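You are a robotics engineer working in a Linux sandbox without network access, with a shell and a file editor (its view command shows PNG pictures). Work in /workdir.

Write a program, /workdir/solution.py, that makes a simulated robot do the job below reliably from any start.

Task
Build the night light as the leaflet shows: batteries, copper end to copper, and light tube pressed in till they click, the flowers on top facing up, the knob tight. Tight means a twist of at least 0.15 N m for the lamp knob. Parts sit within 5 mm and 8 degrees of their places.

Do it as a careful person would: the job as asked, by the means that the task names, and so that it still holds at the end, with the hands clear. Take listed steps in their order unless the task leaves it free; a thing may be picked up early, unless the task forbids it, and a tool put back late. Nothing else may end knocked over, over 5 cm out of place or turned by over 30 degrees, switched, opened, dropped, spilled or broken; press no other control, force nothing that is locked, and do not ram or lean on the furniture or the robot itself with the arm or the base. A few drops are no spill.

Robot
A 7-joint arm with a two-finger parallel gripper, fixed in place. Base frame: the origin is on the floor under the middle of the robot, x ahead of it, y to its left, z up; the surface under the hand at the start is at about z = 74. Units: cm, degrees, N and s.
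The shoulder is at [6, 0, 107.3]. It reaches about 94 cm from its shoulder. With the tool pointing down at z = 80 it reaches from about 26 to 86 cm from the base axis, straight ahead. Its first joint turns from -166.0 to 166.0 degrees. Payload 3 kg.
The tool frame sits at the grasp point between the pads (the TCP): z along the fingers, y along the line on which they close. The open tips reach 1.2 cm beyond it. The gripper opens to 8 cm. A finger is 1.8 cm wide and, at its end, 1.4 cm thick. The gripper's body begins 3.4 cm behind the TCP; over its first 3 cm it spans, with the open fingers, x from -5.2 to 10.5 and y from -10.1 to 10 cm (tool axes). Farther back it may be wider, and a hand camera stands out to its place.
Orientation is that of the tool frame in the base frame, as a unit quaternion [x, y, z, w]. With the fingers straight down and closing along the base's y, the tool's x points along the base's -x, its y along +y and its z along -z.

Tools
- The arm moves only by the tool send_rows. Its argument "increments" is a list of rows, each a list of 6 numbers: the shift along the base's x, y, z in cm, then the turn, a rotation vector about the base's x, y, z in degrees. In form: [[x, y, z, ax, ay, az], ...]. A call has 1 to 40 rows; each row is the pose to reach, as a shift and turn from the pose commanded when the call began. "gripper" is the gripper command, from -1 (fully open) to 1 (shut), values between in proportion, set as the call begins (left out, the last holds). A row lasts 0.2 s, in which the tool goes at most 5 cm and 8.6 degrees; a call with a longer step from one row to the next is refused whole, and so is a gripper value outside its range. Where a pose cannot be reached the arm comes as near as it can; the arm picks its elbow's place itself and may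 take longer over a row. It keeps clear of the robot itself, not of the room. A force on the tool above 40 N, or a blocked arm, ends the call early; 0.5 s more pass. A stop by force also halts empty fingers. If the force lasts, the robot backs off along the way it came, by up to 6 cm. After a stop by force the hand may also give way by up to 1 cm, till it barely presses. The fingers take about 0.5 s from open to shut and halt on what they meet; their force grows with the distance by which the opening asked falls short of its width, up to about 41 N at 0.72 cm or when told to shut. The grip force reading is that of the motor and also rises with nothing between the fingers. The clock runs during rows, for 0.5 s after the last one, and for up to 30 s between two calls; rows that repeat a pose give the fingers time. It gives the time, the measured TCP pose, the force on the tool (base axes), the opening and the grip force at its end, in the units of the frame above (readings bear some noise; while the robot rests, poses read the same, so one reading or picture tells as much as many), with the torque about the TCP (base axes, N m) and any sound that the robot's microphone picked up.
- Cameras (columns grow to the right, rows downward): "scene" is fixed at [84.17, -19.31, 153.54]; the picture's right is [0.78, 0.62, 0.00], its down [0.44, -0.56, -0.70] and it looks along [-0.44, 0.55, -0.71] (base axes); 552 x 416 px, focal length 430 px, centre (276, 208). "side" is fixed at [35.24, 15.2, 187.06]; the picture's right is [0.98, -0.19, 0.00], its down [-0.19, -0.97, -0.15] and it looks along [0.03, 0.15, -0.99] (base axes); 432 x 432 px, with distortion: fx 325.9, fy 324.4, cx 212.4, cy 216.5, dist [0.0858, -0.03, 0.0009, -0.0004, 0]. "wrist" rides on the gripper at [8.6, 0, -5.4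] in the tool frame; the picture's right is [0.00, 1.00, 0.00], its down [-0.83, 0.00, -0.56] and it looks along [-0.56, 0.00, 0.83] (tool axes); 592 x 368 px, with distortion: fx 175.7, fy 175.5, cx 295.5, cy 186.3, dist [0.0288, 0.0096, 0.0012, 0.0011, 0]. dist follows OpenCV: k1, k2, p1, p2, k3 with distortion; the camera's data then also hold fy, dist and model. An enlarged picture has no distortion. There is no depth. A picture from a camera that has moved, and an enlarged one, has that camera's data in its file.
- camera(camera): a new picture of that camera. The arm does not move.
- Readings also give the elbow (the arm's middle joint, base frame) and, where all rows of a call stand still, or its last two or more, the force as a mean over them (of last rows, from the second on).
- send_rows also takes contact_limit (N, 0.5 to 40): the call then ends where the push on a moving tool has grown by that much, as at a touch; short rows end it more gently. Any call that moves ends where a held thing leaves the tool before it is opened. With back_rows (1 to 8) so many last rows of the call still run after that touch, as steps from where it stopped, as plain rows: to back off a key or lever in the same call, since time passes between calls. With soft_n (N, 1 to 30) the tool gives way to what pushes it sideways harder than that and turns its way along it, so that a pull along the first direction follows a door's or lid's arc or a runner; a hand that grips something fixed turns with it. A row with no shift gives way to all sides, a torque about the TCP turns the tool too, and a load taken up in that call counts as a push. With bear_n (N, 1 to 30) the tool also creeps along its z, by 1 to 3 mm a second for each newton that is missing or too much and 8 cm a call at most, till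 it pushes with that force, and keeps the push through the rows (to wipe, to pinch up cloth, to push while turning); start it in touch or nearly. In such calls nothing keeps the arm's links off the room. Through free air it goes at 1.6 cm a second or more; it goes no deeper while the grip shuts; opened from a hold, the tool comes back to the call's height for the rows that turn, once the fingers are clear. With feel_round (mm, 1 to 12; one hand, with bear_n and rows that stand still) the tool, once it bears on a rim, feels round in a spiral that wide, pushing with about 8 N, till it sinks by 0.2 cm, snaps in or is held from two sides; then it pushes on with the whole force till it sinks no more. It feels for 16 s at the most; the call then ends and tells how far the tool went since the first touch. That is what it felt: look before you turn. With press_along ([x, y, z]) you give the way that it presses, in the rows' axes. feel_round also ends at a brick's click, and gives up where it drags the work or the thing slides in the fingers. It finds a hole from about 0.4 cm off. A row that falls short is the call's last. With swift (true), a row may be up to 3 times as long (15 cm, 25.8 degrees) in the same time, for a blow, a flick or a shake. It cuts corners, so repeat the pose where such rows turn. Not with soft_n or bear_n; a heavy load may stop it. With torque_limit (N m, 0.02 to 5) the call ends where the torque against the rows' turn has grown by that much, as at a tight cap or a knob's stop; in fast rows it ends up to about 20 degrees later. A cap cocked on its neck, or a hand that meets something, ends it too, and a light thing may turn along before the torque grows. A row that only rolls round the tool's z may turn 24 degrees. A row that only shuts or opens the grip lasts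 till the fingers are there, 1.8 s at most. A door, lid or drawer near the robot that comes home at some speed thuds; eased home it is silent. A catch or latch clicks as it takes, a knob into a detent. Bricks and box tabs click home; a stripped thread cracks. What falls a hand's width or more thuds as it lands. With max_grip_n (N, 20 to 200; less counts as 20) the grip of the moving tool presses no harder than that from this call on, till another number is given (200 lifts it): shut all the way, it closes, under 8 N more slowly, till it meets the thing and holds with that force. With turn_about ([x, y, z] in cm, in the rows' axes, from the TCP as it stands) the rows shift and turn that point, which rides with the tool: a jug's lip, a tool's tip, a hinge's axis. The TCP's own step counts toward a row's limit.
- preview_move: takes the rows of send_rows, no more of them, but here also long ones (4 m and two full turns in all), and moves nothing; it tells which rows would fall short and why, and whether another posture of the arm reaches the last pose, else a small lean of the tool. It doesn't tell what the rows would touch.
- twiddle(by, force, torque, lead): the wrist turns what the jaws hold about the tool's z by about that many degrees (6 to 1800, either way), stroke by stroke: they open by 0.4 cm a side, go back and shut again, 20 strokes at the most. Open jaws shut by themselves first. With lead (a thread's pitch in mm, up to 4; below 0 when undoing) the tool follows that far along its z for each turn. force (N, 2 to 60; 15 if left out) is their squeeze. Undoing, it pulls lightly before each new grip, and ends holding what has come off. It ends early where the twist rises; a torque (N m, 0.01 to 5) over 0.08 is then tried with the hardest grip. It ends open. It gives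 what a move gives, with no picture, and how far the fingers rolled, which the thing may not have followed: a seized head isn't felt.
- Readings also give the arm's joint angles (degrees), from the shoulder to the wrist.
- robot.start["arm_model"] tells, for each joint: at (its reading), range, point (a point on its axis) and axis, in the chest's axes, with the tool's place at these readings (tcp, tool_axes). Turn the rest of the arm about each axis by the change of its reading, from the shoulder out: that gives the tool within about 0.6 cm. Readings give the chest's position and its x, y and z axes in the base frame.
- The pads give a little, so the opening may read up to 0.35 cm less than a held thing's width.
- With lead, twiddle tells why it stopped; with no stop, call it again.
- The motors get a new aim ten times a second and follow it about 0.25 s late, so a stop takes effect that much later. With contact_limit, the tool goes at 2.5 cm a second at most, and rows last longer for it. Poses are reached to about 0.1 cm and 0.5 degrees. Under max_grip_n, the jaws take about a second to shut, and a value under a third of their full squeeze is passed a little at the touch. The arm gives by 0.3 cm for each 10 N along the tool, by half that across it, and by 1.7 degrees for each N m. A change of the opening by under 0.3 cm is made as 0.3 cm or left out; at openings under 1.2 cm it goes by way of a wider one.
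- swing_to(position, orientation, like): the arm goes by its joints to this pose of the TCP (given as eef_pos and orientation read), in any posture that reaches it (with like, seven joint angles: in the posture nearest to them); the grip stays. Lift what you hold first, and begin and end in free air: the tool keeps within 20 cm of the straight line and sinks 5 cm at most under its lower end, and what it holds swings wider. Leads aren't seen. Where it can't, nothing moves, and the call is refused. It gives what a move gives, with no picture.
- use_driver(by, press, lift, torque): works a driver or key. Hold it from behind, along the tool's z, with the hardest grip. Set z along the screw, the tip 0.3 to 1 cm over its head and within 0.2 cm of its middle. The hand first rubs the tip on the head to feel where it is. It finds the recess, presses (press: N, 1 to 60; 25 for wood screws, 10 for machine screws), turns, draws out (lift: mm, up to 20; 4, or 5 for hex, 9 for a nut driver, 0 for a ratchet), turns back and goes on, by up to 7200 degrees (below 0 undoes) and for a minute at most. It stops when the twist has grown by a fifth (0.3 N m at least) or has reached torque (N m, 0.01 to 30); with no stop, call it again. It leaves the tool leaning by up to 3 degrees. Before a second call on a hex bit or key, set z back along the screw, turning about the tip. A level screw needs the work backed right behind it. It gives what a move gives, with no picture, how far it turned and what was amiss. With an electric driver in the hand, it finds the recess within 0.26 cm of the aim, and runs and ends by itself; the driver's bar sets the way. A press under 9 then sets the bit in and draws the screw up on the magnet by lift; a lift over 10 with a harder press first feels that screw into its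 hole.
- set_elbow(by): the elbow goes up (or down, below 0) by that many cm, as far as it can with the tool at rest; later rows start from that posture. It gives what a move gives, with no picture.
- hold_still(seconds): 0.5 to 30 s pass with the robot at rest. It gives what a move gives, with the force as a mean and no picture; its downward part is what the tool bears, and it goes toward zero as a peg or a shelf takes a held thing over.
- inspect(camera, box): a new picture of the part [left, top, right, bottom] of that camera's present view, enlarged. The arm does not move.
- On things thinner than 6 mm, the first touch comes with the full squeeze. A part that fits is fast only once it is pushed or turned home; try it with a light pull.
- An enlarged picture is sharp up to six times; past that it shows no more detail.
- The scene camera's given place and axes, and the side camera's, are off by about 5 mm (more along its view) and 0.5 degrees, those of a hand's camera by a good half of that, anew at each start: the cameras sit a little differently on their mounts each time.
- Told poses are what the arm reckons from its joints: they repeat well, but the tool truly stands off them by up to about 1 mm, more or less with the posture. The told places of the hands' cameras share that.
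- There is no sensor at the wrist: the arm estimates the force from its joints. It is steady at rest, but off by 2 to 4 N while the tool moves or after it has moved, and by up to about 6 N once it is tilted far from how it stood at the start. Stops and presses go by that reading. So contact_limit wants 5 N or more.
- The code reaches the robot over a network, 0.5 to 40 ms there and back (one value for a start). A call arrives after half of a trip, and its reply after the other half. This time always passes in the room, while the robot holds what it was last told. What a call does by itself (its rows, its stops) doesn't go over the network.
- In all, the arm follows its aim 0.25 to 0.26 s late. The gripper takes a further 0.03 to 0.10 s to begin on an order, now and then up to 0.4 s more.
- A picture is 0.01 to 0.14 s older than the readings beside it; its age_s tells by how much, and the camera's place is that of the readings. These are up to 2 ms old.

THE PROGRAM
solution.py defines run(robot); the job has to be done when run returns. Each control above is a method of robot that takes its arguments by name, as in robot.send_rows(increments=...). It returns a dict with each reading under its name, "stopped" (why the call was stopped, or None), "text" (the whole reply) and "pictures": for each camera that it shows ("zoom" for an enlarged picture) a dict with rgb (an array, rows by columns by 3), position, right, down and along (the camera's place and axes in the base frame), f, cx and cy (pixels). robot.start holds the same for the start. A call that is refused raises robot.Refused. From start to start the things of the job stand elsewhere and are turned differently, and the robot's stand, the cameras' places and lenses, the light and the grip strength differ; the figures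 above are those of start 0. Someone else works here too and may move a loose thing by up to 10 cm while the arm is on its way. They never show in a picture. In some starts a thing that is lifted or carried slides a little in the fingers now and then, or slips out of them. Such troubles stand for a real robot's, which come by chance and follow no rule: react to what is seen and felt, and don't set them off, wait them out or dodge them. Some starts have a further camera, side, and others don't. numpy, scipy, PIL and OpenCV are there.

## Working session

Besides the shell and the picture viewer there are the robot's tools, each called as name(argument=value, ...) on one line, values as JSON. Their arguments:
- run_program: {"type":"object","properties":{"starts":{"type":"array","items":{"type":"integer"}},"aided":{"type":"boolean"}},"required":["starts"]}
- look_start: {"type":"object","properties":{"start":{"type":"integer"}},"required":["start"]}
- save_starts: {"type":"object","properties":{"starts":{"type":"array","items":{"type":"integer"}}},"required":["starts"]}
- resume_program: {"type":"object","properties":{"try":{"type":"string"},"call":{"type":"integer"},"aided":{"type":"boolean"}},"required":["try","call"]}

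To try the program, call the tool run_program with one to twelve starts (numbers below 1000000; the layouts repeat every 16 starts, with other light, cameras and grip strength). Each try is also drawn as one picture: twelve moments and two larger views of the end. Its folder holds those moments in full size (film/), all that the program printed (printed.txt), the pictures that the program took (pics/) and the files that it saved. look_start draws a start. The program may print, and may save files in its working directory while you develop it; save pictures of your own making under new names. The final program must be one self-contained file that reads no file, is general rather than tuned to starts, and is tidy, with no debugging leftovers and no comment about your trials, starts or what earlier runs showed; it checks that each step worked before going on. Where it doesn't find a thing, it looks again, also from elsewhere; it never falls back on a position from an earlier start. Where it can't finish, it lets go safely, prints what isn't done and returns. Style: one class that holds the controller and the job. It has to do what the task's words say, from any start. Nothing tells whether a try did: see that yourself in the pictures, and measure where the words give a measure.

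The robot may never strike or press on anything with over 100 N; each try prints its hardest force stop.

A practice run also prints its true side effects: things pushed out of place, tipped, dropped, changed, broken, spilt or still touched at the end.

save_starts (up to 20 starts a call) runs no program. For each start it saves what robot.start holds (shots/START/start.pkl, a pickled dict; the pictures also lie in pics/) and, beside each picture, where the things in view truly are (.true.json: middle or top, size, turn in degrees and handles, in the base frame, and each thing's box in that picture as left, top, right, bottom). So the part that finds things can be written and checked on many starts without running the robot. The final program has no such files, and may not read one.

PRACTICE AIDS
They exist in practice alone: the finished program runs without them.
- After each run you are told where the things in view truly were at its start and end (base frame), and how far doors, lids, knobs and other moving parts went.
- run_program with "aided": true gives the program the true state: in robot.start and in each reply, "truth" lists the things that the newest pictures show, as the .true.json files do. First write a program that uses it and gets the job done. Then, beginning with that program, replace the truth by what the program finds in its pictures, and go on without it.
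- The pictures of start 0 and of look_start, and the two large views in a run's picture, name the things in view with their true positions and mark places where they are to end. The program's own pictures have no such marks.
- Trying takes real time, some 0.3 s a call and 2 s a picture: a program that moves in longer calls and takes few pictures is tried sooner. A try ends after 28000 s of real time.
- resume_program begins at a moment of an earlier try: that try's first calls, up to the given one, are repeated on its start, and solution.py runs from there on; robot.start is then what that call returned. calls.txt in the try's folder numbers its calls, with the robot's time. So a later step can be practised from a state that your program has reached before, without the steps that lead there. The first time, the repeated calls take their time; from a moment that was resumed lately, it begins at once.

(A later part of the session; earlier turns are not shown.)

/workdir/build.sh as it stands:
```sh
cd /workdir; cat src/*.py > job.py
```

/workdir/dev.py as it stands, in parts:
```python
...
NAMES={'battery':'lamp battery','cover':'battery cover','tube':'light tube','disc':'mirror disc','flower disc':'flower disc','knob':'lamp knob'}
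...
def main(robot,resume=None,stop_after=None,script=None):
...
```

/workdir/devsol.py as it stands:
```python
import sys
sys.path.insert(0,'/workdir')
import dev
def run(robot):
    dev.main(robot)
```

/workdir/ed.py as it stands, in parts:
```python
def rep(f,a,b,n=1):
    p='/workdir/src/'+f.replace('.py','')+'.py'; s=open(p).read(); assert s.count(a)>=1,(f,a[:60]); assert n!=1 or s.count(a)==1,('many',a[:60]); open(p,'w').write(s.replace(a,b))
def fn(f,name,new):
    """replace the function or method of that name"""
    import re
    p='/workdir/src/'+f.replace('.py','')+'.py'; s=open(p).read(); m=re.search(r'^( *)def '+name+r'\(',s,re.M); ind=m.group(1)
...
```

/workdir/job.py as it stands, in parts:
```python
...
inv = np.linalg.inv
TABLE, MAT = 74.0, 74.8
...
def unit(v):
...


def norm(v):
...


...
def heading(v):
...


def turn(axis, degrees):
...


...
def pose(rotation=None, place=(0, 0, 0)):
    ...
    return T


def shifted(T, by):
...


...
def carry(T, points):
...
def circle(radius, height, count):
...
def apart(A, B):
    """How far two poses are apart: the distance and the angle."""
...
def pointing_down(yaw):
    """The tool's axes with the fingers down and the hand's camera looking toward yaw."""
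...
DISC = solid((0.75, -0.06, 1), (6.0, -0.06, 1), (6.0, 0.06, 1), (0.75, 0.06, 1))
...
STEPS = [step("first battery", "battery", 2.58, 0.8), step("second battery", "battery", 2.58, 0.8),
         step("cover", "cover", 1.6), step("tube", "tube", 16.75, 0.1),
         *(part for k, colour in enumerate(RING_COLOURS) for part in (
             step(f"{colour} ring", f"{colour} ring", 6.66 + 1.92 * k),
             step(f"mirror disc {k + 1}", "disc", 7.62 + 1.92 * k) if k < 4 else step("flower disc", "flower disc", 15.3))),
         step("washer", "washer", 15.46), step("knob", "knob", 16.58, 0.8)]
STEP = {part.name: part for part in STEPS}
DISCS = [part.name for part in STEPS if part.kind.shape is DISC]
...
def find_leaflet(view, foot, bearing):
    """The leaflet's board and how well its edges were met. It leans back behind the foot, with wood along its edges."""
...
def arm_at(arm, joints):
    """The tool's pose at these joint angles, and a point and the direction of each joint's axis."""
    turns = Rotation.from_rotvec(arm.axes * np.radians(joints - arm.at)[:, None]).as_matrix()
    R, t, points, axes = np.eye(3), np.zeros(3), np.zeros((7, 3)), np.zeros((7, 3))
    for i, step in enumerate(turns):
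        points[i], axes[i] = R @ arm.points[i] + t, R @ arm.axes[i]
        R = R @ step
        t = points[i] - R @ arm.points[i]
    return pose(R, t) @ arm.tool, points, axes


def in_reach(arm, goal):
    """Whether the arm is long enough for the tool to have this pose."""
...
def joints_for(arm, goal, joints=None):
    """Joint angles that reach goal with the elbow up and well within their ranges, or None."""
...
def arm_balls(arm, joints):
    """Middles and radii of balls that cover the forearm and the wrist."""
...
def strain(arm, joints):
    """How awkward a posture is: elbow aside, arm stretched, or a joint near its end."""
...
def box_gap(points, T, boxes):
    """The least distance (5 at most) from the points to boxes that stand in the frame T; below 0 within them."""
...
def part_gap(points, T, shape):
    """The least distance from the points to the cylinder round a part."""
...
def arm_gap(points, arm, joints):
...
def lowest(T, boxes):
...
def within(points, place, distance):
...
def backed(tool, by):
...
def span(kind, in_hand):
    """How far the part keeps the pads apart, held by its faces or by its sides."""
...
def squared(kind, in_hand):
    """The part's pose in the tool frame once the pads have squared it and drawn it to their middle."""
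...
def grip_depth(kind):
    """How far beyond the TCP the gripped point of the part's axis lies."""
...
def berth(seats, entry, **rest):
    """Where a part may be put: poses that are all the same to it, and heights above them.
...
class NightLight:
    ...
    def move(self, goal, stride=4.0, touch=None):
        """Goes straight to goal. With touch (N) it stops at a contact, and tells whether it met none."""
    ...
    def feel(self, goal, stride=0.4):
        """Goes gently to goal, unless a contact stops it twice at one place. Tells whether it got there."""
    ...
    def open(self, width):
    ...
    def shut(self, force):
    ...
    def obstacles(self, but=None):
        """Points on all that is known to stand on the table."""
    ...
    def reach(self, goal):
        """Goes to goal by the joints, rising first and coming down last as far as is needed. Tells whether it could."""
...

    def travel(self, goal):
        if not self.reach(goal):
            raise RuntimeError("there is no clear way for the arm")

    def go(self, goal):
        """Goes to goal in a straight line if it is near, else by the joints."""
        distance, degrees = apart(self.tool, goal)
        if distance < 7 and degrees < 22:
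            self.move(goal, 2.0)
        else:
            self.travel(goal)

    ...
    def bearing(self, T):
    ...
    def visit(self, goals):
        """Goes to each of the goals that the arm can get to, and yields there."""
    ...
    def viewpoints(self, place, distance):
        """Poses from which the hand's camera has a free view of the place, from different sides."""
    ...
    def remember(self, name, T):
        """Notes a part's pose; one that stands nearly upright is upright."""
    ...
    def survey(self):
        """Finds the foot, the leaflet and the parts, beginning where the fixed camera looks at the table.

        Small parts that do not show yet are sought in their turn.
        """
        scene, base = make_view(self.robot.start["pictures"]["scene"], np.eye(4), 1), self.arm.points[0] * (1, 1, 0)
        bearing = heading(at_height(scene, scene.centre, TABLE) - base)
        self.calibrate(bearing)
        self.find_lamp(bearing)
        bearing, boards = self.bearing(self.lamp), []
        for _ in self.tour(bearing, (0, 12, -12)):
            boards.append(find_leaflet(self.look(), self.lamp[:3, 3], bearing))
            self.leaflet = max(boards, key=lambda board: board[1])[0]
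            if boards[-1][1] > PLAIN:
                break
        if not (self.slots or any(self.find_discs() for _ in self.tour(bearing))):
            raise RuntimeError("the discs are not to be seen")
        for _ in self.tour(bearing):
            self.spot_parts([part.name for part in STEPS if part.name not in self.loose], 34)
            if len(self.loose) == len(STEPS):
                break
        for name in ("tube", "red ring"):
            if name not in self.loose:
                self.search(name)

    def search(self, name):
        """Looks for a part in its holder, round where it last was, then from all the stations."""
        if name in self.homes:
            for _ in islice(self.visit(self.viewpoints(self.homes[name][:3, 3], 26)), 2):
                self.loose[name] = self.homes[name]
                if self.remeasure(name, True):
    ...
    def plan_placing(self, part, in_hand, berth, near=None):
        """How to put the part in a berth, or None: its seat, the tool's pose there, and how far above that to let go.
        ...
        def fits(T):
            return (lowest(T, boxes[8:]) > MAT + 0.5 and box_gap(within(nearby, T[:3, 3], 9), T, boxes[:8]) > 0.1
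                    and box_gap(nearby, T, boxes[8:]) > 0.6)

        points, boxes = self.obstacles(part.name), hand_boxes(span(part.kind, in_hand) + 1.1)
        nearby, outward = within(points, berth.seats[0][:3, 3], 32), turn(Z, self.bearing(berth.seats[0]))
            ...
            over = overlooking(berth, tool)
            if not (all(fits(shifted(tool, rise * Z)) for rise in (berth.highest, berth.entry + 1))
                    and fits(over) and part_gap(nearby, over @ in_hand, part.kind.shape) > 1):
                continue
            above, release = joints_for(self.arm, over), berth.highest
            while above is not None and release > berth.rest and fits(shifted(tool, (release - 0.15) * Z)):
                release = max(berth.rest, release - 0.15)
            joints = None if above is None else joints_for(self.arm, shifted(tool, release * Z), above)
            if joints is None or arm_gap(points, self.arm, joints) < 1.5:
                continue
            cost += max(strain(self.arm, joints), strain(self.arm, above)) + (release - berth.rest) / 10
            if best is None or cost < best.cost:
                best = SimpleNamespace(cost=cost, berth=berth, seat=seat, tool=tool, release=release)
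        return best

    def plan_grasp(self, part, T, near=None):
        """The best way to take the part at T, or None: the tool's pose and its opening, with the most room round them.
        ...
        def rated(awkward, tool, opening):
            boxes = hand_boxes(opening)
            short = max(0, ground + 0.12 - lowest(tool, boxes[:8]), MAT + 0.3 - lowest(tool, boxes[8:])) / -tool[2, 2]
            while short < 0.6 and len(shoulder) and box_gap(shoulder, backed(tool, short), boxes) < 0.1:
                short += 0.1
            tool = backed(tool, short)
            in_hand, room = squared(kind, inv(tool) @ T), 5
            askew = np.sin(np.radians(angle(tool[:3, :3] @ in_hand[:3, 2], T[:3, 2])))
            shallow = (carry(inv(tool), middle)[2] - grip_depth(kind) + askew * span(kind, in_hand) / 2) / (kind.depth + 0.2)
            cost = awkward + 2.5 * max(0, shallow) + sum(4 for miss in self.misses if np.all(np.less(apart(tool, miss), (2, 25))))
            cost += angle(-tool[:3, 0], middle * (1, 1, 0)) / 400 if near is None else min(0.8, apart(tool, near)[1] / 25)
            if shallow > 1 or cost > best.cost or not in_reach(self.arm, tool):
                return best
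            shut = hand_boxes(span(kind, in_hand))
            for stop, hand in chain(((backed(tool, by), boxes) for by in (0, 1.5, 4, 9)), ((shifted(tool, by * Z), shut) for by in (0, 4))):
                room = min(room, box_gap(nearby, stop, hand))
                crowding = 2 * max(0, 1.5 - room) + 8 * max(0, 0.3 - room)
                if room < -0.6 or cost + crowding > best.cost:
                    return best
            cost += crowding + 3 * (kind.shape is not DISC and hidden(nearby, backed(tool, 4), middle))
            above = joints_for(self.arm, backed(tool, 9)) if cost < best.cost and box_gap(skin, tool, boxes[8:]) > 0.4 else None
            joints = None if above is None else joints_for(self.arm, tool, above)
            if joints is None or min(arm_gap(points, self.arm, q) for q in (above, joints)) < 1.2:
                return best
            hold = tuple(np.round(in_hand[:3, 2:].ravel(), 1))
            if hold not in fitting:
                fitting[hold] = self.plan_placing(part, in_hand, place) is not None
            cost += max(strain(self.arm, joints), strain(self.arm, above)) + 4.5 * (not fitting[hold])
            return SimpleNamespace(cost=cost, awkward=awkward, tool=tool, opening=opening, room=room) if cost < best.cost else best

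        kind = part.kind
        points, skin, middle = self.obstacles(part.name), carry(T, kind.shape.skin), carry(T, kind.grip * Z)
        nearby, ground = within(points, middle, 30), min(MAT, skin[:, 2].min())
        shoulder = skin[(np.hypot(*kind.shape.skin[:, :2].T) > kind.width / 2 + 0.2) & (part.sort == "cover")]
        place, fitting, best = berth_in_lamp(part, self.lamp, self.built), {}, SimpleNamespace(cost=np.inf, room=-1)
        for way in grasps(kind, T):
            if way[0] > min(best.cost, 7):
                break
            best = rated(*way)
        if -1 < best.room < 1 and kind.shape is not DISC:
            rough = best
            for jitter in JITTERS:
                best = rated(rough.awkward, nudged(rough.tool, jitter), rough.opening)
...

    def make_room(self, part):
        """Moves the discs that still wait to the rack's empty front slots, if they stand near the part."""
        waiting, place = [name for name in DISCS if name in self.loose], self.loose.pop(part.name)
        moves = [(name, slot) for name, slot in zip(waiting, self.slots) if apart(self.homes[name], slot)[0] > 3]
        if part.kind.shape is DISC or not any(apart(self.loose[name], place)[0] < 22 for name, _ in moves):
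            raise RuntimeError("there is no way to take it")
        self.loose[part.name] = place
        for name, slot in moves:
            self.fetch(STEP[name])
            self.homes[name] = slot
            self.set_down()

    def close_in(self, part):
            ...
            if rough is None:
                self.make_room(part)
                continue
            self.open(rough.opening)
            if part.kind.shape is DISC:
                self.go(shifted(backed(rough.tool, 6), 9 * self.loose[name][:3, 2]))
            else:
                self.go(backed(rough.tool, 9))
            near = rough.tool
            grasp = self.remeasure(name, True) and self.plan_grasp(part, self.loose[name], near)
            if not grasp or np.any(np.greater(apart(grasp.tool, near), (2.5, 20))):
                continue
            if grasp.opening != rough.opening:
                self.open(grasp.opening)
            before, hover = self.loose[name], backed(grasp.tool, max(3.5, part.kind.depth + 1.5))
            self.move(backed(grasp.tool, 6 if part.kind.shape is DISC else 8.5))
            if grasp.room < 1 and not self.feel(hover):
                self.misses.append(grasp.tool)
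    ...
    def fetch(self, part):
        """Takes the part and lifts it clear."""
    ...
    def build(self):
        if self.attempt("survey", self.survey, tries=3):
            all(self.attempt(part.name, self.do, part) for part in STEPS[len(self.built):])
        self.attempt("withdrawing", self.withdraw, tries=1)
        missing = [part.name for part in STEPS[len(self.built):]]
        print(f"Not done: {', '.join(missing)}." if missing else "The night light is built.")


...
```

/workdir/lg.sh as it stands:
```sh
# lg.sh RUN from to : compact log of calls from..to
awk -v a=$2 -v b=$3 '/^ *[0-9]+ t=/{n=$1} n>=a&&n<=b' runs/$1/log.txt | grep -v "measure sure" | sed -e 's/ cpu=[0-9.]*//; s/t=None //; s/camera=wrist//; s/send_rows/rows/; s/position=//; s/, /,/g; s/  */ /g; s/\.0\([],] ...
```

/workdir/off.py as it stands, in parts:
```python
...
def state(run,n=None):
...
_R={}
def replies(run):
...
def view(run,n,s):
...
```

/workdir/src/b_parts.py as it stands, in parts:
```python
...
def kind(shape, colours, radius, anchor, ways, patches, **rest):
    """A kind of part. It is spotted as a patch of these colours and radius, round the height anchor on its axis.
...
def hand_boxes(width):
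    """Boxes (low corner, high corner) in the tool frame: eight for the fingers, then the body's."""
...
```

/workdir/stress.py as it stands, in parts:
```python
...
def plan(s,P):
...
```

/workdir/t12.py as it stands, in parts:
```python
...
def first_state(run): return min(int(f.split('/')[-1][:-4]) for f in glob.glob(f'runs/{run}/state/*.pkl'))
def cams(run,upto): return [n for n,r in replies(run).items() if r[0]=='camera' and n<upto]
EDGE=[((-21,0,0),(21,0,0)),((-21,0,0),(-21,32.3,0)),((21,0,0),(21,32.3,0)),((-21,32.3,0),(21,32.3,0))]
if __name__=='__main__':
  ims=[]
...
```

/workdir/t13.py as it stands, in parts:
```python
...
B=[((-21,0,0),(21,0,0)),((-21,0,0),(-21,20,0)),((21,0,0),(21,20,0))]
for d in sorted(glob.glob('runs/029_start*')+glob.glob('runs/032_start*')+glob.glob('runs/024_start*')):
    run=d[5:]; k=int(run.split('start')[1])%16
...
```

```bash
cd /workdir; export OMP_NUM_THREADS=1; cat > e1.py <<'E'
from ed import *
fn('g_job','make_room','''
    def shove(self, part, T):
        """Pushes the part at T away from what hems it in, with the shut fingertips."""
        points, boxes = self.obstacles(part.name), hand_boxes(0)
        place, skin = T[:3, 3], carry(T, part.kind.shape.skin)
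        nearby = within(points, place, 32)
        ways = [way for way in circle(5, 0, 24) if all(part_gap(nearby, shifted(T, k * way), part.kind.shape) > 0.2 for k in (0.25, 0.5, 0.75, 1))]
        ways.sort(key=lambda way: norm(place + way - self.lamp[:3, 3]) / 4 - cdist([place + way], nearby).min(initial=9))
        leans = [np.eye(3)] + [turn(axis, 30) for axis in circle(1, 0, 8)]
        for way, lean, yaw in product(ways, leans, (0, 180, 90, -90)):
            R = lean @ pointing_down(heading(way) + yaw)
            tips = place + unit(way) * (((skin - place) @ unit(way)).min() - 1.7 - 0.6 * abs(yaw % 180 > 0))
            tool = pose(R, tips - 1.2 * R[:, 2])
            tool = shifted(tool, (min(MAT, skin[:, 2].min()) + 0.35 - lowest(tool, boxes[:8])) * Z)
            down, along = [backed(tool, by) for by in (9, 4, 1.5, 0)], [shifted(tool, k * way) for k in (0.3, 0.6, 0.9, 1.15)]
            if (lowest(tool, boxes[8:]) < MAT + 0.3 or any(box_gap(nearby, stop, boxes) < 0.35 for stop in down + along)
                    or any(box_gap(skin, stop, boxes) < 0.2 for stop in down)):
                continue
            postures = [joints_for(self.arm, stop) for stop in (down[0], tool, along[-1])]
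            if all(q is not None and arm_gap(points, self.arm, q) > 1.2 for q in postures):
                self.loose[part.name] = T
                self.shut(200)
                self.travel(down[0])
                self.last_seen[part.name] = shifted(self.loose.pop(part.name), way)
                if self.feel(tool):
                    self.feel(along[-1], 0.3)
                self.move(backed(self.tool, 9), 2.0)
                return
        raise RuntimeError("there is no way to take it")

    def make_room(self, part, T):
        """Frees the part at T: moves waiting discs near it to the rack's empty front slots, or else pushes it."""
        waiting = [name for name in DISCS if name in self.loose]
        moves = [(name, slot) for name, slot in zip(waiting, self.slots) if apart(self.homes[name], slot)[0] > 3]
        if part.kind.shape is DISC or (part.sort == "tube" and T[2, 2] > 0.7):
            raise RuntimeError("there is no way to take it")
        if any(apart(self.loose[name], T)[0] < 22 for name, _ in moves):
            self.loose[part.name] = T
            for name, slot in moves:
                self.fetch(STEP[name])
                self.homes[name] = slot
                self.set_down()
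        else:
            self.shove(part, T)
''')
rep('g_job','''            if name not in self.loose:
                self.search(name)
            rough = self.plan_grasp(part, self.loose[name], near)
            if rough is None:
                self.make_room(part)
                continue
            self.open(rough.opening)
''','''            sought = name not in self.loose
            if sought:
                self.search(name)
            rough = self.plan_grasp(part, self.loose[name], near)
            if rough is None:
                T = self.loose.pop(name)
                if sought:
                    self.make_room(part, T)
                continue
            self.open(rough.opening)
            self.misses.append(rough.tool)
''')
rep('g_job','''            near = rough.tool
''','''            near = self.misses.pop()
''')
E
python3 e1.py; sh build.sh; cat > dry.py <<'E'
"""offline: the whole job on a kinematic stand-in; world = belief (+ noise, + moved parts)"""
from off import *
import time,re,io,contextlib
class Refused(Exception): pass
class Fake:
    Refused=Refused
    def __init__(s,job): s.j=job; s.r=dict(job.reading); s.notes=[]; s.n=0
    def set(s,T,q,**k):
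        s.n+=1
        s.r=dict(s.r,eef_pos=T[:3,3]-s.j.bias,orientation=Rotation.from_matrix(T[:3,:3]).as_quat(),force=[0,0,0],stopped=None,heard='',**{'joint angles':q},**k); return s.r
    def check(s,T,q,what):
        j=s.j; name=j.target if not j.held else None
        pts=j.obstacles(name); near=within(pts,T[:3,3],32)
        g=min(box_gap(near,T,hand_boxes(s.r['width'])[8:]),arm_gap(pts,j.arm,q)) if len(near) else 5
        if j.held and j.held.kind.shape is DISC and abs((T@j.in_hand)[2,2])<.9 and T[2,3]>92: g=min(g,part_gap(pts,T@j.in_hand,DISC))
        if g<0.05: s.notes.append(f'{j.now}: {what} gap {g:.1f}')
    def send_rows(s,increments,gripper=None,**k):
        j=s.j; T0=j.tool; q=j.joints; w=s.r['width']
        if gripper is not None:
            w=4*(1-gripper)
            if gripper==1:
                for n,P in list(j.loose.items())+([(STEPS[len(j.built)].name,j.seat)] if j.seat is not None and 'batt' not in j.now else []):
                    kd=STEP[n].kind
                    if n==j.target and norm(carry(P,kd.grip*Z)-T0[:3,3])<grip_depth(kd)+2.6: w=span(kd,squared(kd,inv(T0)@P))
            s.r=dict(s.r,width=w)
        rows=np.array(increments,float)
        for x in rows[::-1][::max(1,len(rows)//3)][::-1]:
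            T=pose(cv2.Rodrigues(np.radians(x[3:]))[0]@T0[:3,:3],T0[:3,3]+x[:3])
            if np.abs(x).max()>0:
                q2=joints_for(j.arm,T,q)
                if q2 is None: s.notes.append(f'{j.now}: {sys._getframe(3).f_code.co_name} no IK')
                else: q=q2; s.check(T,q,sys._getframe(3).f_code.co_name)
        return s.set(T,q)
    def swing_to(s,position,orientation,like):
        q=np.array(like); return s.set(arm_at(s.j.arm,q)[0],q)
class Dry(NightLight):
    def look(s,*a,**k): return None
    def noisy(s,T,e): return shifted(T,s.rng.normal(0,e,3)*(1,1,.5))
    def close_in(s,part): s.target=part.name; return super().close_in(part)
    def remeasure(s,name,afresh):
        T=s.loose.pop(name)
        if name in s.moves and afresh and s.target==name:
            s.moves.remove(name); T=s.world[name]; sh=STEP[name].kind.shape; pts=s.obstacles()
            for _ in range(200):
                U=pose(turn(Z,s.rng.uniform(0,360))@T[:3,:3],T[:3,3]+turn(Z,s.rng.uniform(0,360))@(s.rng.uniform(4,10),0,0))
                if cdist(carry(U,sh.skin)[:,:2],pts[:,:2]).min()>1.0 and norm((U[:3,3]-s.arm.points[0])[:2])<86: s.world[name]=U; break
        if s.world.get(name) is None or (apart(T,s.world[name])[0]>3 and name=='red ring' and s.held): s.world[name]=T
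        if apart(T,s.world[name])[0]>6: return False
        s.remember(name,s.noisy(s.world[name],.05)); return True
    def search(s,name):
        if not any(True for _ in s.visit(s.viewpoints(s.last_seen[name][:3,3],34))): s.robot.notes.append(f'{name}: no viewpoint')
        s.remember(name,s.noisy(s.world[name],.12))
    def shove(s,part,T):
        s.robot.notes.append(f'{part.name}: shove'); super().shove(part,T); s.world[part.name]=s.last_seen[part.name]
    def set_down(s):
        name=s.held.name; s.robot.notes.append(f'{name}: aside'); super().set_down(); s.world[name]=s.loose[name]
    def measure_held(s): return 0.0
    def measure_lamp(s): s.lamp=s.noisy(s.lamp0,.03); return True
    def seated(s,part,above=0): return shifted(s.seat,above*Z)
    def press(s,floor,most): s.clicked=True
    def screw_knob(s): s.held=None
    def free_places(s,radius):
        job.share=lambda v,p,c:np.ones(len(p)); return super().free_places(radius)
    def bring(s,part):
        try: return super().bring(part)
        except RuntimeError as e: s.robot.notes.append(f'{part.name}: {e}'); raise
    def do(s,part):
        s.now=part.name; t=time.process_time(); super().do(part); t=time.process_time()-t
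        if t>25: s.robot.notes.append(f'{part.name}: {t:.0f}s')
    def survey(s): pass
def base(run):
    f=f'dry/{run}.pkl'
    try: return pickle.load(open(f,'rb'))
    except Exception: pass
    import t12,off
    n0=t12.first_state(run); s=state(run,n0); v=view(run,t12.cams(run,n0)[3],s)
    s.leaflet=find_leaflet(v,s.lamp[:3,3],s.bearing(s.lamp))[0]
    truth=[t for n,r in replies(run).items() if n<=n0 for t in r[2].get('truth',[])]; world={}
    from dev import NAMES
    for n,T in s.loose.items():
        sh=STEP[n].kind.shape; p=carry(T,(sh.low+sh.high)/2*Z); c=[np.array(t['centre']) for t in truth if NAMES.get(STEP[n].sort,STEP[n].sort) in t['name'] and norm(t['centre']-p)<1.6]
        world[n]=shifted(T,c[-1]-p) if c else shifted(T,(75.8-T[2,3])*Z*(n=='knob' and T[2,3]>75.1))
    s.lamp[2,3]=74
    if s.slots is None: s.slots=[s.homes[n] for n in DISCS]
    d={k:v for k,v in s.__dict__.items() if k!='robot'}; d['world']=world; off._R.clear(); pickle.dump(d,open(f,'wb')); return d
def dry(run,seed,moves=0):
    s=Dry.__new__(Dry); s.__dict__.update(base(run)); s.rng=np.random.default_rng(seed); s.robot=Fake(s); s.lamp0=s.lamp; s.target=s.now=None
    if seed:
        for n in list(s.loose):
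            if STEP[n].kind.shape is not DISC: s.loose[n]=s.last_seen[n]=s.noisy(s.world[n],.2)
    s.moves=list(s.rng.choice([p.name for p in STEPS if p.kind.slides or p.sort=='cover'],moves,replace=False))
    missing=[p.name for p in STEPS if p.name not in s.loose]
    if missing: return 'unsurveyed '+' '.join(missing)
    out=io.StringIO()
    with contextlib.redirect_stdout(out): s.build()
    lines=out.getvalue().strip().split('\n'); ok='is built' in lines[-1]
    return ('ok ' if ok else 'FAIL ')+' | '.join(dict.fromkeys(lines[:-1]+s.robot.notes))
RUNS=[d[5:] for d in sorted(glob.glob('runs/029_start*')+glob.glob('runs/032_start*')+['runs/025_start10','runs/025_start11','runs/024_start2','runs/024_start7','runs/023_start4'])]
if __name__=='__main__':
    seed,moves,k,m=map(int,sys.argv[1:5])
    for run in (sys.argv[5:] or RUNS[k::m]):
        t=time.time(); print(run,int(run.split('start')[1])%16,dry(run,seed+(seed>0)*int(run.split('start')[1])*100,moves),f'{time.time()-t:.0f}s',flush=True)
E
mkdir -p dry; python3 dry.py 0 0 0 1 032_start61 032_start56 2>&1 | tail
```

```text
032_start61 13 ok first battery: it cannot be placed as it is held | first battery: aside 115s
032_start56 8 FAIL second battery: there is no clear way for the arm | first battery: rise no IK | first battery: go no IK 81s
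```

```bash
cd /workdir; export OMP_NUM_THREADS=1; cat > t11.py <<'E'
from dry import *
o=Fake.set
def st(s,T,q,**k):
    r=o(s,T,q,**k); print(s.j.now,sys._getframe(4).f_code.co_name,T[:3,3],T[:3,2],np.round(q),s.r['width'],file=sys.stderr)
    if s.n>int(sys.argv[2]): raise SystemExit
    return r
Fake.set=st
print(dry(sys.argv[1],0))
E
python3 t11.py 032_start56 32
```

```text
first battery close_in [ 10.78  49.75 107.97] [-0.01  0.   -1.  ] [ 82.  -9.   2. 127.   1.  61.  -1.] 6.68
first battery <genexpr> [ 9.1  74.31 85.47] [ 0. -0. -1.] [88. 50.  0. 75.  0. 55. 69.] 6.68
first battery close_in [ 9.19 74.15 84.97] [ 0. -0. -1.] [88. 50. -0. 76.  0. 54. 69.] 6.68
first battery settle [ 9.19 74.15 79.97] [ 0. -0. -1.] [88. 55. -0. 75.  0. 50. 69.] 6.68
first battery fetch [ 9.19 74.13 78.66] [ 0. -0. -1.] [88. 56. -0. 74.  0. 49. 69.] 6.68
first battery feel [ 9.19 74.13 76.46] [ 0. -0. -1.] [88. 59. -0. 73.  0. 48. 69.] 6.68
first battery fetch [ 9.19 74.13 76.46] [ 0. -0. -1.] [88. 59. -0. 73.  0. 48. 69.] 4.88
first battery fetch [ 9.19 74.13 79.46] [ 0. -0. -1.] [88. 55. -0. 75.  0. 50. 69.] 4.88
first battery fetch [ 9.19 74.13 82.46] [ 0. -0. -1.] [88. 52. -0. 76.  0. 52. 69.] 4.88
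first battery <genexpr> [  8.5   58.14 100.46] [ 0. -0. -1.] [ 88.  10.  -0. 116.   0.  54.  69.] 4.88
first battery <genexpr> [40.03 47.5  85.13] [ 0. -0. -1.] [  14.   33.   41.  118.  -33.   41. -201.] 4.88
first battery lower [40.11 47.21 82.26] [-0.04  0.34 -0.94] [   2.   40.   45.  127.  -40.   15. -203.] 4.88
first battery settle [40.11 47.21 79.36] [-0.04  0.34 -0.94] [   4.   44.   42.  125.  -46.   14. -199.] 4.88
first battery lower [40.11 47.21 79.09] [-0.04  0.34 -0.94] [   4.   45.   41.  124.  -46.   14. -199.] 4.88
first battery lower [40.11 47.21 78.81] [-0.04  0.34 -0.94] [   5.   45.   41.  124.  -47.   13. -198.] 4.88
first battery lower [40.11 47.21 78.54] [-0.04  0.34 -0.94] [   5.   45.   41.  124.  -48.   13. -198.] 4.88
first battery lower [40.11 47.21 78.26] [-0.04  0.34 -0.94] [   5.   46.   40.  124.  -48.   13. -197.] 4.88
first battery let_go [40.11 47.21 78.26] [-0.04  0.34 -0.94] [   5.   46.   40.  124.  -48.   13. -197.] 5.98
first battery rise [40.11 47.21 83.99] [-0.04  0.34 -0.94] [   2.   40.   45.  127.  -40.   15. -203.] 5.98
first battery go [40.15 46.89 83.36] [-0.04  0.34 -0.94] [   2.   40.   45.  127.  -40.   15. -203.] 5.98
first battery press_battery [40.15 46.89 83.36] [-0.04  0.34 -0.94] [   2.   40.   45.  127.  -40.   15. -203.] 0.0
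first battery settle [40.15 46.89 79.36] [-0.04  0.34 -0.94] [   4.   44.   42.  125.  -46.   14. -199.] 0.0
first battery rise [40.15 46.89 83.99] [-0.04  0.34 -0.94] [   3.   42.   43.  126.  -42.   14. -201.] 0.0
first battery let_go [40.15 46.89 83.99] [-0.04  0.34 -0.94] [   3.   42.   43.  126.  -42.   14. -201.] 1.25
second battery close_in [40.15 46.89 83.99] [-0.04  0.34 -0.94] [   3.   42.   43.  126.  -42.   14. -201.] 5.68
second battery let_go [40.15 46.89 83.99] [-0.04  0.34 -0.94] [   3.   42.   43.  126.  -42.   14. -201.] 6.779999999999999
second battery close_in [40.15 46.89 83.99] [-0.04  0.34 -0.94] [   3.   42.   43.  126.  -42.   14. -201.] 5.68
second battery let_go [40.15 46.89 83.99] [-0.04  0.34 -0.94] [   3.   42.   43.  126.  -42.   14. -201.] 6.779999999999999
second battery close_in [40.15 46.89 83.99] [-0.04  0.34 -0.94] [   3.   42.   43.  126.  -42.   14. -201.] 3.2
second battery let_go [40.15 46.89 83.99] [-0.04  0.34 -0.94] [   3.   42.   43.  126.  -42.   14. -201.] 4.300000000000001
second battery close_in [40.15 46.89 83.99] [-0.04  0.34 -0.94] [   3.   42.   43.  126.  -42.   14. -201.] 7.2
second battery let_go [40.15 46.89 83.99] [-0.04  0.34 -0.94] [   3.   42.   43.  126.  -42.   14. -201.] 8.0
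second battery close_in [40.15 46.89 83.99] [-0.04  0.34 -0.94] [   3.   42.   43.  126.  -42.   14. -201.] 3.2
```

```bash
cd /workdir; export OMP_NUM_THREADS=1; cat > e1.py <<'E'
from ed import *
rep('g_job','''            cost += max(strain(self.arm, joints), strain(self.arm, above)) + (release - berth.rest) / 10
            if best is None or cost < best.cost:
                best = SimpleNamespace(cost=cost, berth=berth, seat=seat, tool=tool, release=release)
''','''            effort = max(strain(self.arm, joints), strain(self.arm, above))
            cost += effort + (release - berth.rest) / 10
            if best is None or cost < best.cost:
                best = SimpleNamespace(cost=cost, effort=effort, berth=berth, seat=seat, tool=tool, release=release)
''')
rep('g_job','''                fitting[hold] = self.plan_placing(part, in_hand, place) is not None
            cost += max(strain(self.arm, joints), strain(self.arm, above)) + 4.5 * (not fitting[hold])
''','''                plan = self.plan_placing(part, in_hand, place)
                placing[hold] = 4.5 if plan is None else np.clip(plan.effort - 1, 0, 4)
            cost += max(strain(self.arm, joints), strain(self.arm, above)) + placing[hold]
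''')
rep('g_job','if hold not in fitting:','if hold not in placing:')
rep('g_job','place, fitting, best =','place, placing, best =')
fn('g_job','travel','''
    def travel(self, goal):
        """Goes to goal by the joints; where there is no way, it tries once more from higher up."""
        if self.reach(goal):
            return
        higher = shifted(self.tool, 8 * Z)
        if higher[2, 3] < 112 and in_reach(self.arm, higher):
            self.move(higher)
        if not self.reach(goal):
            raise RuntimeError("there is no clear way for the arm")
''')
E
python3 e1.py; sh build.sh; (python3 dry.py 0 0 0 2 > dry0.txt 2>&1 &); timeout 570 python3 dry.py 0 0 1 2 > dry1.txt 2>&1; cat dry0.txt dry1.txt
```

```text
023_start4 4 ok red ring: 30s 119s
024_start7 7 ok red ring: 45s 99s
025_start11 11 ok  56s
029_start33 1 ok first battery: it cannot be placed as it is held | first battery: aside 83s
029_start37 5 ok  80s
029_start40 8 ok mirror disc 1: let_go gap -0.1 108s
024_start2 2 ok second battery: it cannot be placed as it is held | second battery: aside 126s
025_start10 10 unsurveyed red ring 1s
029_start32 0 ok  64s
029_start35 3 ok mirror disc 1: let_go gap -0.3 | mirror disc 2: let_go gap -0.3 40s
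029_start38 6 ok  34s
029_start41 9 unsurveyed green ring 1s
029_start44 12 ok  88s
029_start46 14 ok mirror disc 1: let_go gap -0.3 | mirror disc 1: let_go gap -0.4 | mirror disc 2: let_go gap -0.3 | mirror disc 2: let_go gap -0.4 71s
032_start48 0 ok  74s
```

```bash
cd /workdir; export OMP_NUM_THREADS=1; cat > t11.py <<'E'
from dry import *
o=Fake.check
def ck(s,T,q,what):
    n=len(s.notes); o(s,T,q,what)
    if len(s.notes)>n:
        j=s.j; pts=j.obstacles(j.target if not j.held else None); b=arm_balls(j.arm,q); D=cdist(pts,b[:,:3])-b[:,3]; i,k=np.unravel_index(D.argmin(),D.shape)
        print(s.notes[-1],T[:3,3],T[:3,2],np.round(q),'box',box_gap(pts,T,hand_boxes(1)[8:]),'arm',D.min(),pts[i],k,'low',(b[:,2]-b[:,3]).min(),file=sys.stderr)
Fake.check=ck
print(dry(sys.argv[1],0))
E
python3 t11.py 029_start35; cat dry0.txt | tail -n +7
```

```text
ok mirror disc 1: let_go gap -0.3 | mirror disc 2: let_go gap -0.3mirror disc 1: let_go gap -0.3 [49.55 30.51 86.47] [-0.07  1.   -0.  ] [ 13.  33.   0. 129.  98.  87. -73.] box -0.3463968081835418 arm 1.3866065756569865 [57.48  8.48 83.63] 17 low 80.7697401236101
mirror disc 1: let_go gap -0.3 [49.64 29.31 86.47] [-0.07  1.   -0.  ] [ 11.  33.  -0. 130.  97.  88. -73.] box -0.34640097550413884 arm 1.222953394817936 [57.48  8.48 83.63] 17 low 80.7697202149448
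mirror disc 2: let_go gap -0.3 [49.52 30.51 86.47] [-0.07  1.   -0.  ] [ 13.  33.   0. 129.  98.  87. -73.] box -0.34598885383861777 arm 4.785126760019247 [50.52 18.01 76.5 ] 23 low 80.77014908280019
mirror disc 2: let_go gap -0.3 [49.61 29.31 86.47] [-0.07  1.   -0.  ] [ 11.  33.   0. 130.  97.  88. -73.] box -0.3459930254915964 arm 4.851086040884566 [51.03 17.49 76.5 ] 23 low 80.77012909714658
```

```bash
cd /workdir; export OMP_NUM_THREADS=1; cat > e1.py <<'E'
from ed import *
rep('g_job','''            return (lowest(T, boxes[8:]) > MAT + 0.5 and box_gap(within(nearby, T[:3, 3], 9), T, boxes[:8]) > 0.1
                    and box_gap(nearby, T, boxes[8:]) > 0.6)
''','''            return (lowest(T, boxes[8:]) > MAT + 0.5 and box_gap(within(nearby, T[:3, 3], 9), T, boxes[:8]) > 0.1
                    and box_gap(nearby, T, boxes[8:]) > 0.6
                    and (T[2, 2] < -0.6 or box_gap(nearby, backed(T, 4.2), boxes[8:]) > 0.3))
''')
E
python3 e1.py; sh build.sh; python3 - <<'E'
s=open('dry.py').read()
s=s.replace("""    s.lamp[2,3]=74
""","""    s.lamp[2,3]=74
    for p in STEPS:
        if p.name not in s.loose:
            c=[t for r in replies(run).values() for t in r[2].get('truth',[]) if p.name in t['name']]
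            if c: world[p.name]=pose(None,c[0]['centre']); s.remember(p.name,world[p.name])
""")
open('dry.py','w').write(s)
E
sleep 240; cat dry0.txt | tail -n +7; pkill -f dry.py; rm -f dry/025_start10.pkl dry/029_start41.pkl dry/029_start42.pkl; cat t6.py | head -5
```

```text
029_start42 10 ok tube: 76s 161s
029_start45 13 ok first battery: it cannot be placed as it is held | first battery: aside 117s
029_start47 15 ok  64s
032_start49 1 unsurveyed first battery 1s
"""offline: can every part of every saved layout be taken (truth poses)?"""
from off import *
import json,time
def scene(n):
    st=pickle.load(open(f'shots/{n}/start.pkl','rb')); s=NightLight(SimpleNamespace(start=st)); T={}
```

```bash
cd /workdir; export OMP_NUM_THREADS=1
cat > solution.py <<'E'
import sys
sys.path.insert(0,'/workdir')
import dev
from job import *
def go(s):
    s.leaflet=shifted(s.leaflet,-6*X); s.build()
def run(robot):
    dev.main(robot,('032_start50',84),stop_after=2,script=go)
E
(nohup python3 dry.py 1 3 0 1 > dry1.txt 2>&1 &)
```

```text
(no output)
```

resume_program(try="032_start50", call=84, aided=true)

```text
start 50: the program ran to its end; ended at 288 s after 88 calls; force stops 0; side effects: none; picture: runs/033_start50/film.png
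truly, at the start (base frame, cm): lamp foot middle [43.3, 59.1, 76.7], turned 43.0 degrees; battery cover middle [19.0, 82.6, 76.7], turned 156.0 degrees; red ring middle [61.7, 37.1, 75.7], turned 8.0 degrees; mirror disc middle [62.2, 13.2, 81.2], turned -45.0 degrees; orange ring middle [65.9, 45.0, 75.4], turned -83.0 degrees; mirror disc middle [66.1, 17.2, 81.2], turned -45.0 degrees; yellow ring middle [45.9, 23.0, 75.4], turned 153.0 degrees; mirror disc middle [70.0, 21.1, 81.2], turned -45.0 degrees; green ring middle [53.2, 19.0, 75.7], turned -95.0 degrees; mirror disc middle [74.0, 25.1, 81.2], turned -45.0 degrees; blue ring middle [64.3, 30.8, 75.7], turned 50.0 degrees; violet flower disc middle [77.9, 29.1, 81.2], turned -45.0 degrees; fibre washer middle [17.0, 66.6, 75.9], turned -47.0 degrees; lamp battery middle [26.1, 73.7, 75.5], turned 161.0 degrees; lamp battery middle [31.2, 68.9, 75.5], turned 121.0 degrees; light tube middle [25.3, 60.0, 81.3], turned -47.0 degrees
truly, at the end (base frame, cm): lamp foot middle [43.3, 59.1, 76.7], turned 43.0 degrees; battery cover middle [19.0, 82.6, 76.7], turned 156.0 degrees; red ring middle [61.7, 37.1, 75.7], turned 8.0 degrees; mirror disc middle [62.2, 13.2, 81.2], turned -45.0 degrees; orange ring middle [65.9, 45.0, 75.4], turned -83.0 degrees; mirror disc middle [66.1, 17.2, 81.2], turned -45.0 degrees; yellow ring middle [45.9, 23.0, 75.4], turned 153.0 degrees; mirror disc middle [70.0, 21.1, 81.2], turned -45.0 degrees; green ring middle [53.2, 19.0, 75.7], turned -95.0 degrees; mirror disc middle [74.0, 25.1, 81.2], turned -45.0 degrees; blue ring middle [64.3, 30.8, 75.7], turned 50.0 degrees; violet flower disc middle [77.9, 29.1, 81.2], turned -45.0 degrees; fibre washer middle [17.0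, 66.6, 75.9], turned -47.0 degrees; lamp battery middle [45.7, 61.4, 76.7], turned 42.0 degrees; lamp battery middle [40.9, 56.9, 76.6], turned -136.0 degrees; light tube middle [25.3, 60.0, 81.3], turned -47.0 degrees
stopped as asked
calls 172 time 287.9
```

```bash
cd /workdir; sh lg.sh 033_start50 84 104 150 | grep -v fit; cat dry1.txt
```

```text
 85 t=135.7 swing_to [26,61.4,97.5] like=[72,22,0,103,0,55,0] -> p=[25.92,61.37,97.48] F=[-0.2,0,0.5] w=6.7 
 86 camera 
 87 inspect 
 remember first battery [29.27 71.59 75.27] axis [-0.33 -0.94 -0.04] | ERR [ 0.19 0.45 -0.23] truth yaw 161.0 tilt 1
 88 t=150.3 rows n=1 to=[0,0,0,0,0,0] gripper=1.0 max_grip_n=200 -> p=[25.92,61.37,97.48] F=[-0.2,0,0.4] w=0.0 
 89 t=156.7 swing_to [33.3,72.7,85] like=[51,63,34,59,-33,66,-203] -> p=[33.34,72.71,84.99] F=[0.2,-0.4,0.8] w=0.0 
 90 t=161.8 rows n=23 to=[0,-0.09,-9,0.16,0.02,-0.21] contact_limit=6 -> p=[33.32,72.59,76.06] F=[-0.2,0.5,1.2] w=0.0 
 91 t=164.5 rows n=20 to=[-5.53,-1.46,-0.07,-0.25,0.05,0.3] contact_limit=6 -> p=[30.94,71.92,76.04] F=[-0.6,0.3,1.9] w=0.0 stopped in row 11: the for
 92 t=165.9 rows n=11 to=[-3.15,-0.79,-0.05,-0.16,-0.02,0.46] contact_limit=6 -> p=[30.35,71.75,76.06] F=[0.3,-0.2,1.2] w=0.0 stopped in row 4: the fo
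 93 t=167.0 rows n=9 to=[-2.56,-0.62,-0.07,-0.16,-0.02,-0.11] contact_limit=6 -> p=[30.19,71.78,76.06] F=[0.5,-1.3,0.8] w=0.0 stopped in row 3: the fo
 94 t=168.6 rows n=5 to=[0,-0.03,9,0,0,0] -> p=[30.25,71.77,84.96] F=[-0.3,0.4,-0.1] w=0.0 
 95 t=174.7 swing_to [21.8,60.1,97.5] like=[75,18,0,109,0,53,0] -> p=[21.76,60.08,97.45] F=[1.2,-0.4,0.4] w=0.0 
 96 camera 
 97 inspect 
 remember first battery [27.77 71.34 75.34] axis [ 0.06 -1. -0.03] | ERR [ 0.17 0.4 -0.15] truth yaw -177.0 tilt 9
 98 t=188.1 rows n=1 to=[0,0,0,0,0,0] gripper=-0.42 -> p=[21.77,60.08,97.45] F=[1.3,-0.5,0.4] w=5.65 
 99 t=191.1 swing_to [30.2,71.3,85] like=[68,56,-0,64,16,66,57] -> p=[30.19,71.3,85.05] F=[0.4,-0.5,0.6] w=5.65 
 100 inspect 
 remember first battery [27.63 71.06 75.59] axis [ 0.05 -1. -0.01] | ERR [0.03 0.12 0.1 ] truth yaw -177.0 tilt 9
 101 t=199.5 rows n=1 to=[-0.81,-0.29,-0.14,0.32,-4.56,-0.28] -> p=[29.35,70.98,84.9] F=[0.7,0.1,0.7] w=5.65 
 102 t=202.6 rows n=13 to=[-0.85,0.09,-4.91,-0.27,-0.2,-0.06] contact_limit=6 -> p=[28.44,71.04,79.94] F=[0.4,0.3,1.1] w=5.65 
 103 t=203.4 rows n=1 to=[0.06,0.03,0.05,0.18,-0.07,-0.1] -> p=[28.6,71.14,80.05] F=[0.8,0.5,1.1] w=5.65 
 104 t=204.1 rows n=1 to=[-0.1,-0.07,-0.06,0.17,0.06,-0.1] -> p=[28.47,71.08,79.9] F=[0.7,0.4,1.2] w=5.65 
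023_start4 4 ok red ring: 61s 153s
024_start2 2 ok second battery: it cannot be placed as it is held | second battery: aside 89s
024_start7 7 ok  49s
025_start10 10 ok tube: 38s 77s
025_start11 11 ok  60s
```

```bash
cd /workdir; cat > e1.py <<'E'
from ed import *
rep('g_job','if all(q is not None and arm_gap(points, self.arm, q) > 1.2 for q in postures):','if all(q is not None and strain(self.arm, q) < 2 and arm_gap(points, self.arm, q) > 1.2 for q in postures):')
rep('g_job','0.6 * abs(yaw % 180 > 0)','0.6 * (yaw % 180 > 0)')
E
python3 e1.py; sh build.sh; for f in $(grep -l "slipped out" runs/02[0-9]*/log.txt runs/03*/log.txt); do awk -v f=$f '/gripper=1.0 max/{g=$0} /DROPPED/{d=1} / t=/{p2=p1;p1=$0} /!!!.*slipped out/{if(!d){match(g,/t=[0-9.]*/);a=substr(g,RSTART,RLENGTH);match(g,/p=\[[^]]*\]/);b=substr(g,RSTART,RLENGTH);match(p1,/t=[0-9.]* cpu=[0-9.]* [a-z_]*/);c=substr(p1,RSTART,RLENGTH);match(p1,/p=\[[^]]*\]/);e=substr(p1,RSTART,RLENGTH); print f,$2,$3,a,b,"->",c,e}; d=0}' $f; done | sed 's/runs.//; s/.log.txt//'
```

```text
020_start2 cover it t=163.3 p=[18.91, 82.27, 78.85] -> t=168.1 cpu=1.1 swing_to p=[39.91, 71.74, 87.69]
021_start0 mirror disc t=239.6 p=[64.76, 10.06, 86.46] -> t=274.3 cpu=0.0 send_rows p=[48.28, 46.18, 88.08]
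024_start7 green ring t=464.8 p=[70.87, 17.57, 76.29] -> t=469.1 cpu=1.1 swing_to p=[64.2, 29.83, 89.86]
025_start1 cover it t=190.0 p=[7.99, 77.95, 78.84] -> t=192.8 cpu=0.0 send_rows p=[8.01, 77.97, 84.82]
029_start42 green ring t=606.0 p=[59.68, 1.23, 76.28] -> t=610.8 cpu=0.7 swing_to p=[48.99, 38.67, 93.13]
```

```bash
cd /workdir; sleep 420; cat dry1.txt; cp devsol.py solution.py
```

```text
023_start4 4 ok red ring: 61s 153s
024_start2 2 ok second battery: it cannot be placed as it is held | second battery: aside 89s
024_start7 7 ok  49s
025_start10 10 ok tube: 38s 77s
025_start11 11 ok  60s
029_start32 0 ok  34s
029_start33 1 ok first battery: it cannot be placed as it is held | first battery: aside 57s
029_start35 3 ok first battery: it cannot be placed as it is held | first battery: aside | orange ring: 34s 89s
029_start37 5 ok  53s
029_start38 6 ok orange ring: the fingers did not close on it as they should | mirror disc 2: aside | mirror disc 3: aside | mirror disc 4: aside | flower disc: aside | orange ring: 53s 161s
029_start40 8 ok second battery: it cannot be placed as it is held | second battery: aside | mirror disc 1: let_go gap -0.2 75s
```

```bash
cd /workdir; export OMP_NUM_THREADS=1; python3 t11.py 029_start40 2>&1 | cut -c1-220
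```

```text
mirror disc 1: let_go gap -0.1 [41.84 43.06 85.72] [-0.31  0.95 -0.  ] [ 29.  36.   0. 125. 101.  86. -72.] box 4.543393521842777 arm -0.11870294828987138 [53.87 17.66 83.71] 18 low 80.01979807703118
ok mirror disc 1: let_go gap -0.1
```

```bash
cd /workdir; export OMP_NUM_THREADS=1; cat > e1.py <<'E'
from ed import *
rep('g_job','''            if joints is None or arm_gap(points, self.arm, joints) < 1.5:
                continue
            effort''','''            away = None if joints is None else joints_for(self.arm, backed(shifted(tool, release * Z), 4.2), joints)
            if away is None or min(arm_gap(points, self.arm, q) for q in (joints, away)) < 1.2:
                continue
            effort''')
E
python3 e1.py; sh build.sh; pkill -f dry.py; tail -n +12 dry1.txt; timeout 500 python3 dry.py 0 0 0 1 029_start40 029_start35 029_start46 & timeout 500 python3 dry.py 0 0 0 1 029_start41 029_start42 032_start49; wait
```

```text
029_start40 8 ok  70s
029_start35 3 ok  56s
029_start41 9 ok green ring: the fingers did not close on it as they should | mirror disc 4: aside | flower disc: aside | green ring: 39s 159s
029_start46 14 ok  48s
029_start42 10 ok tube: 54s 115s
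032_start49 1 unsurveyed first battery 0s
```

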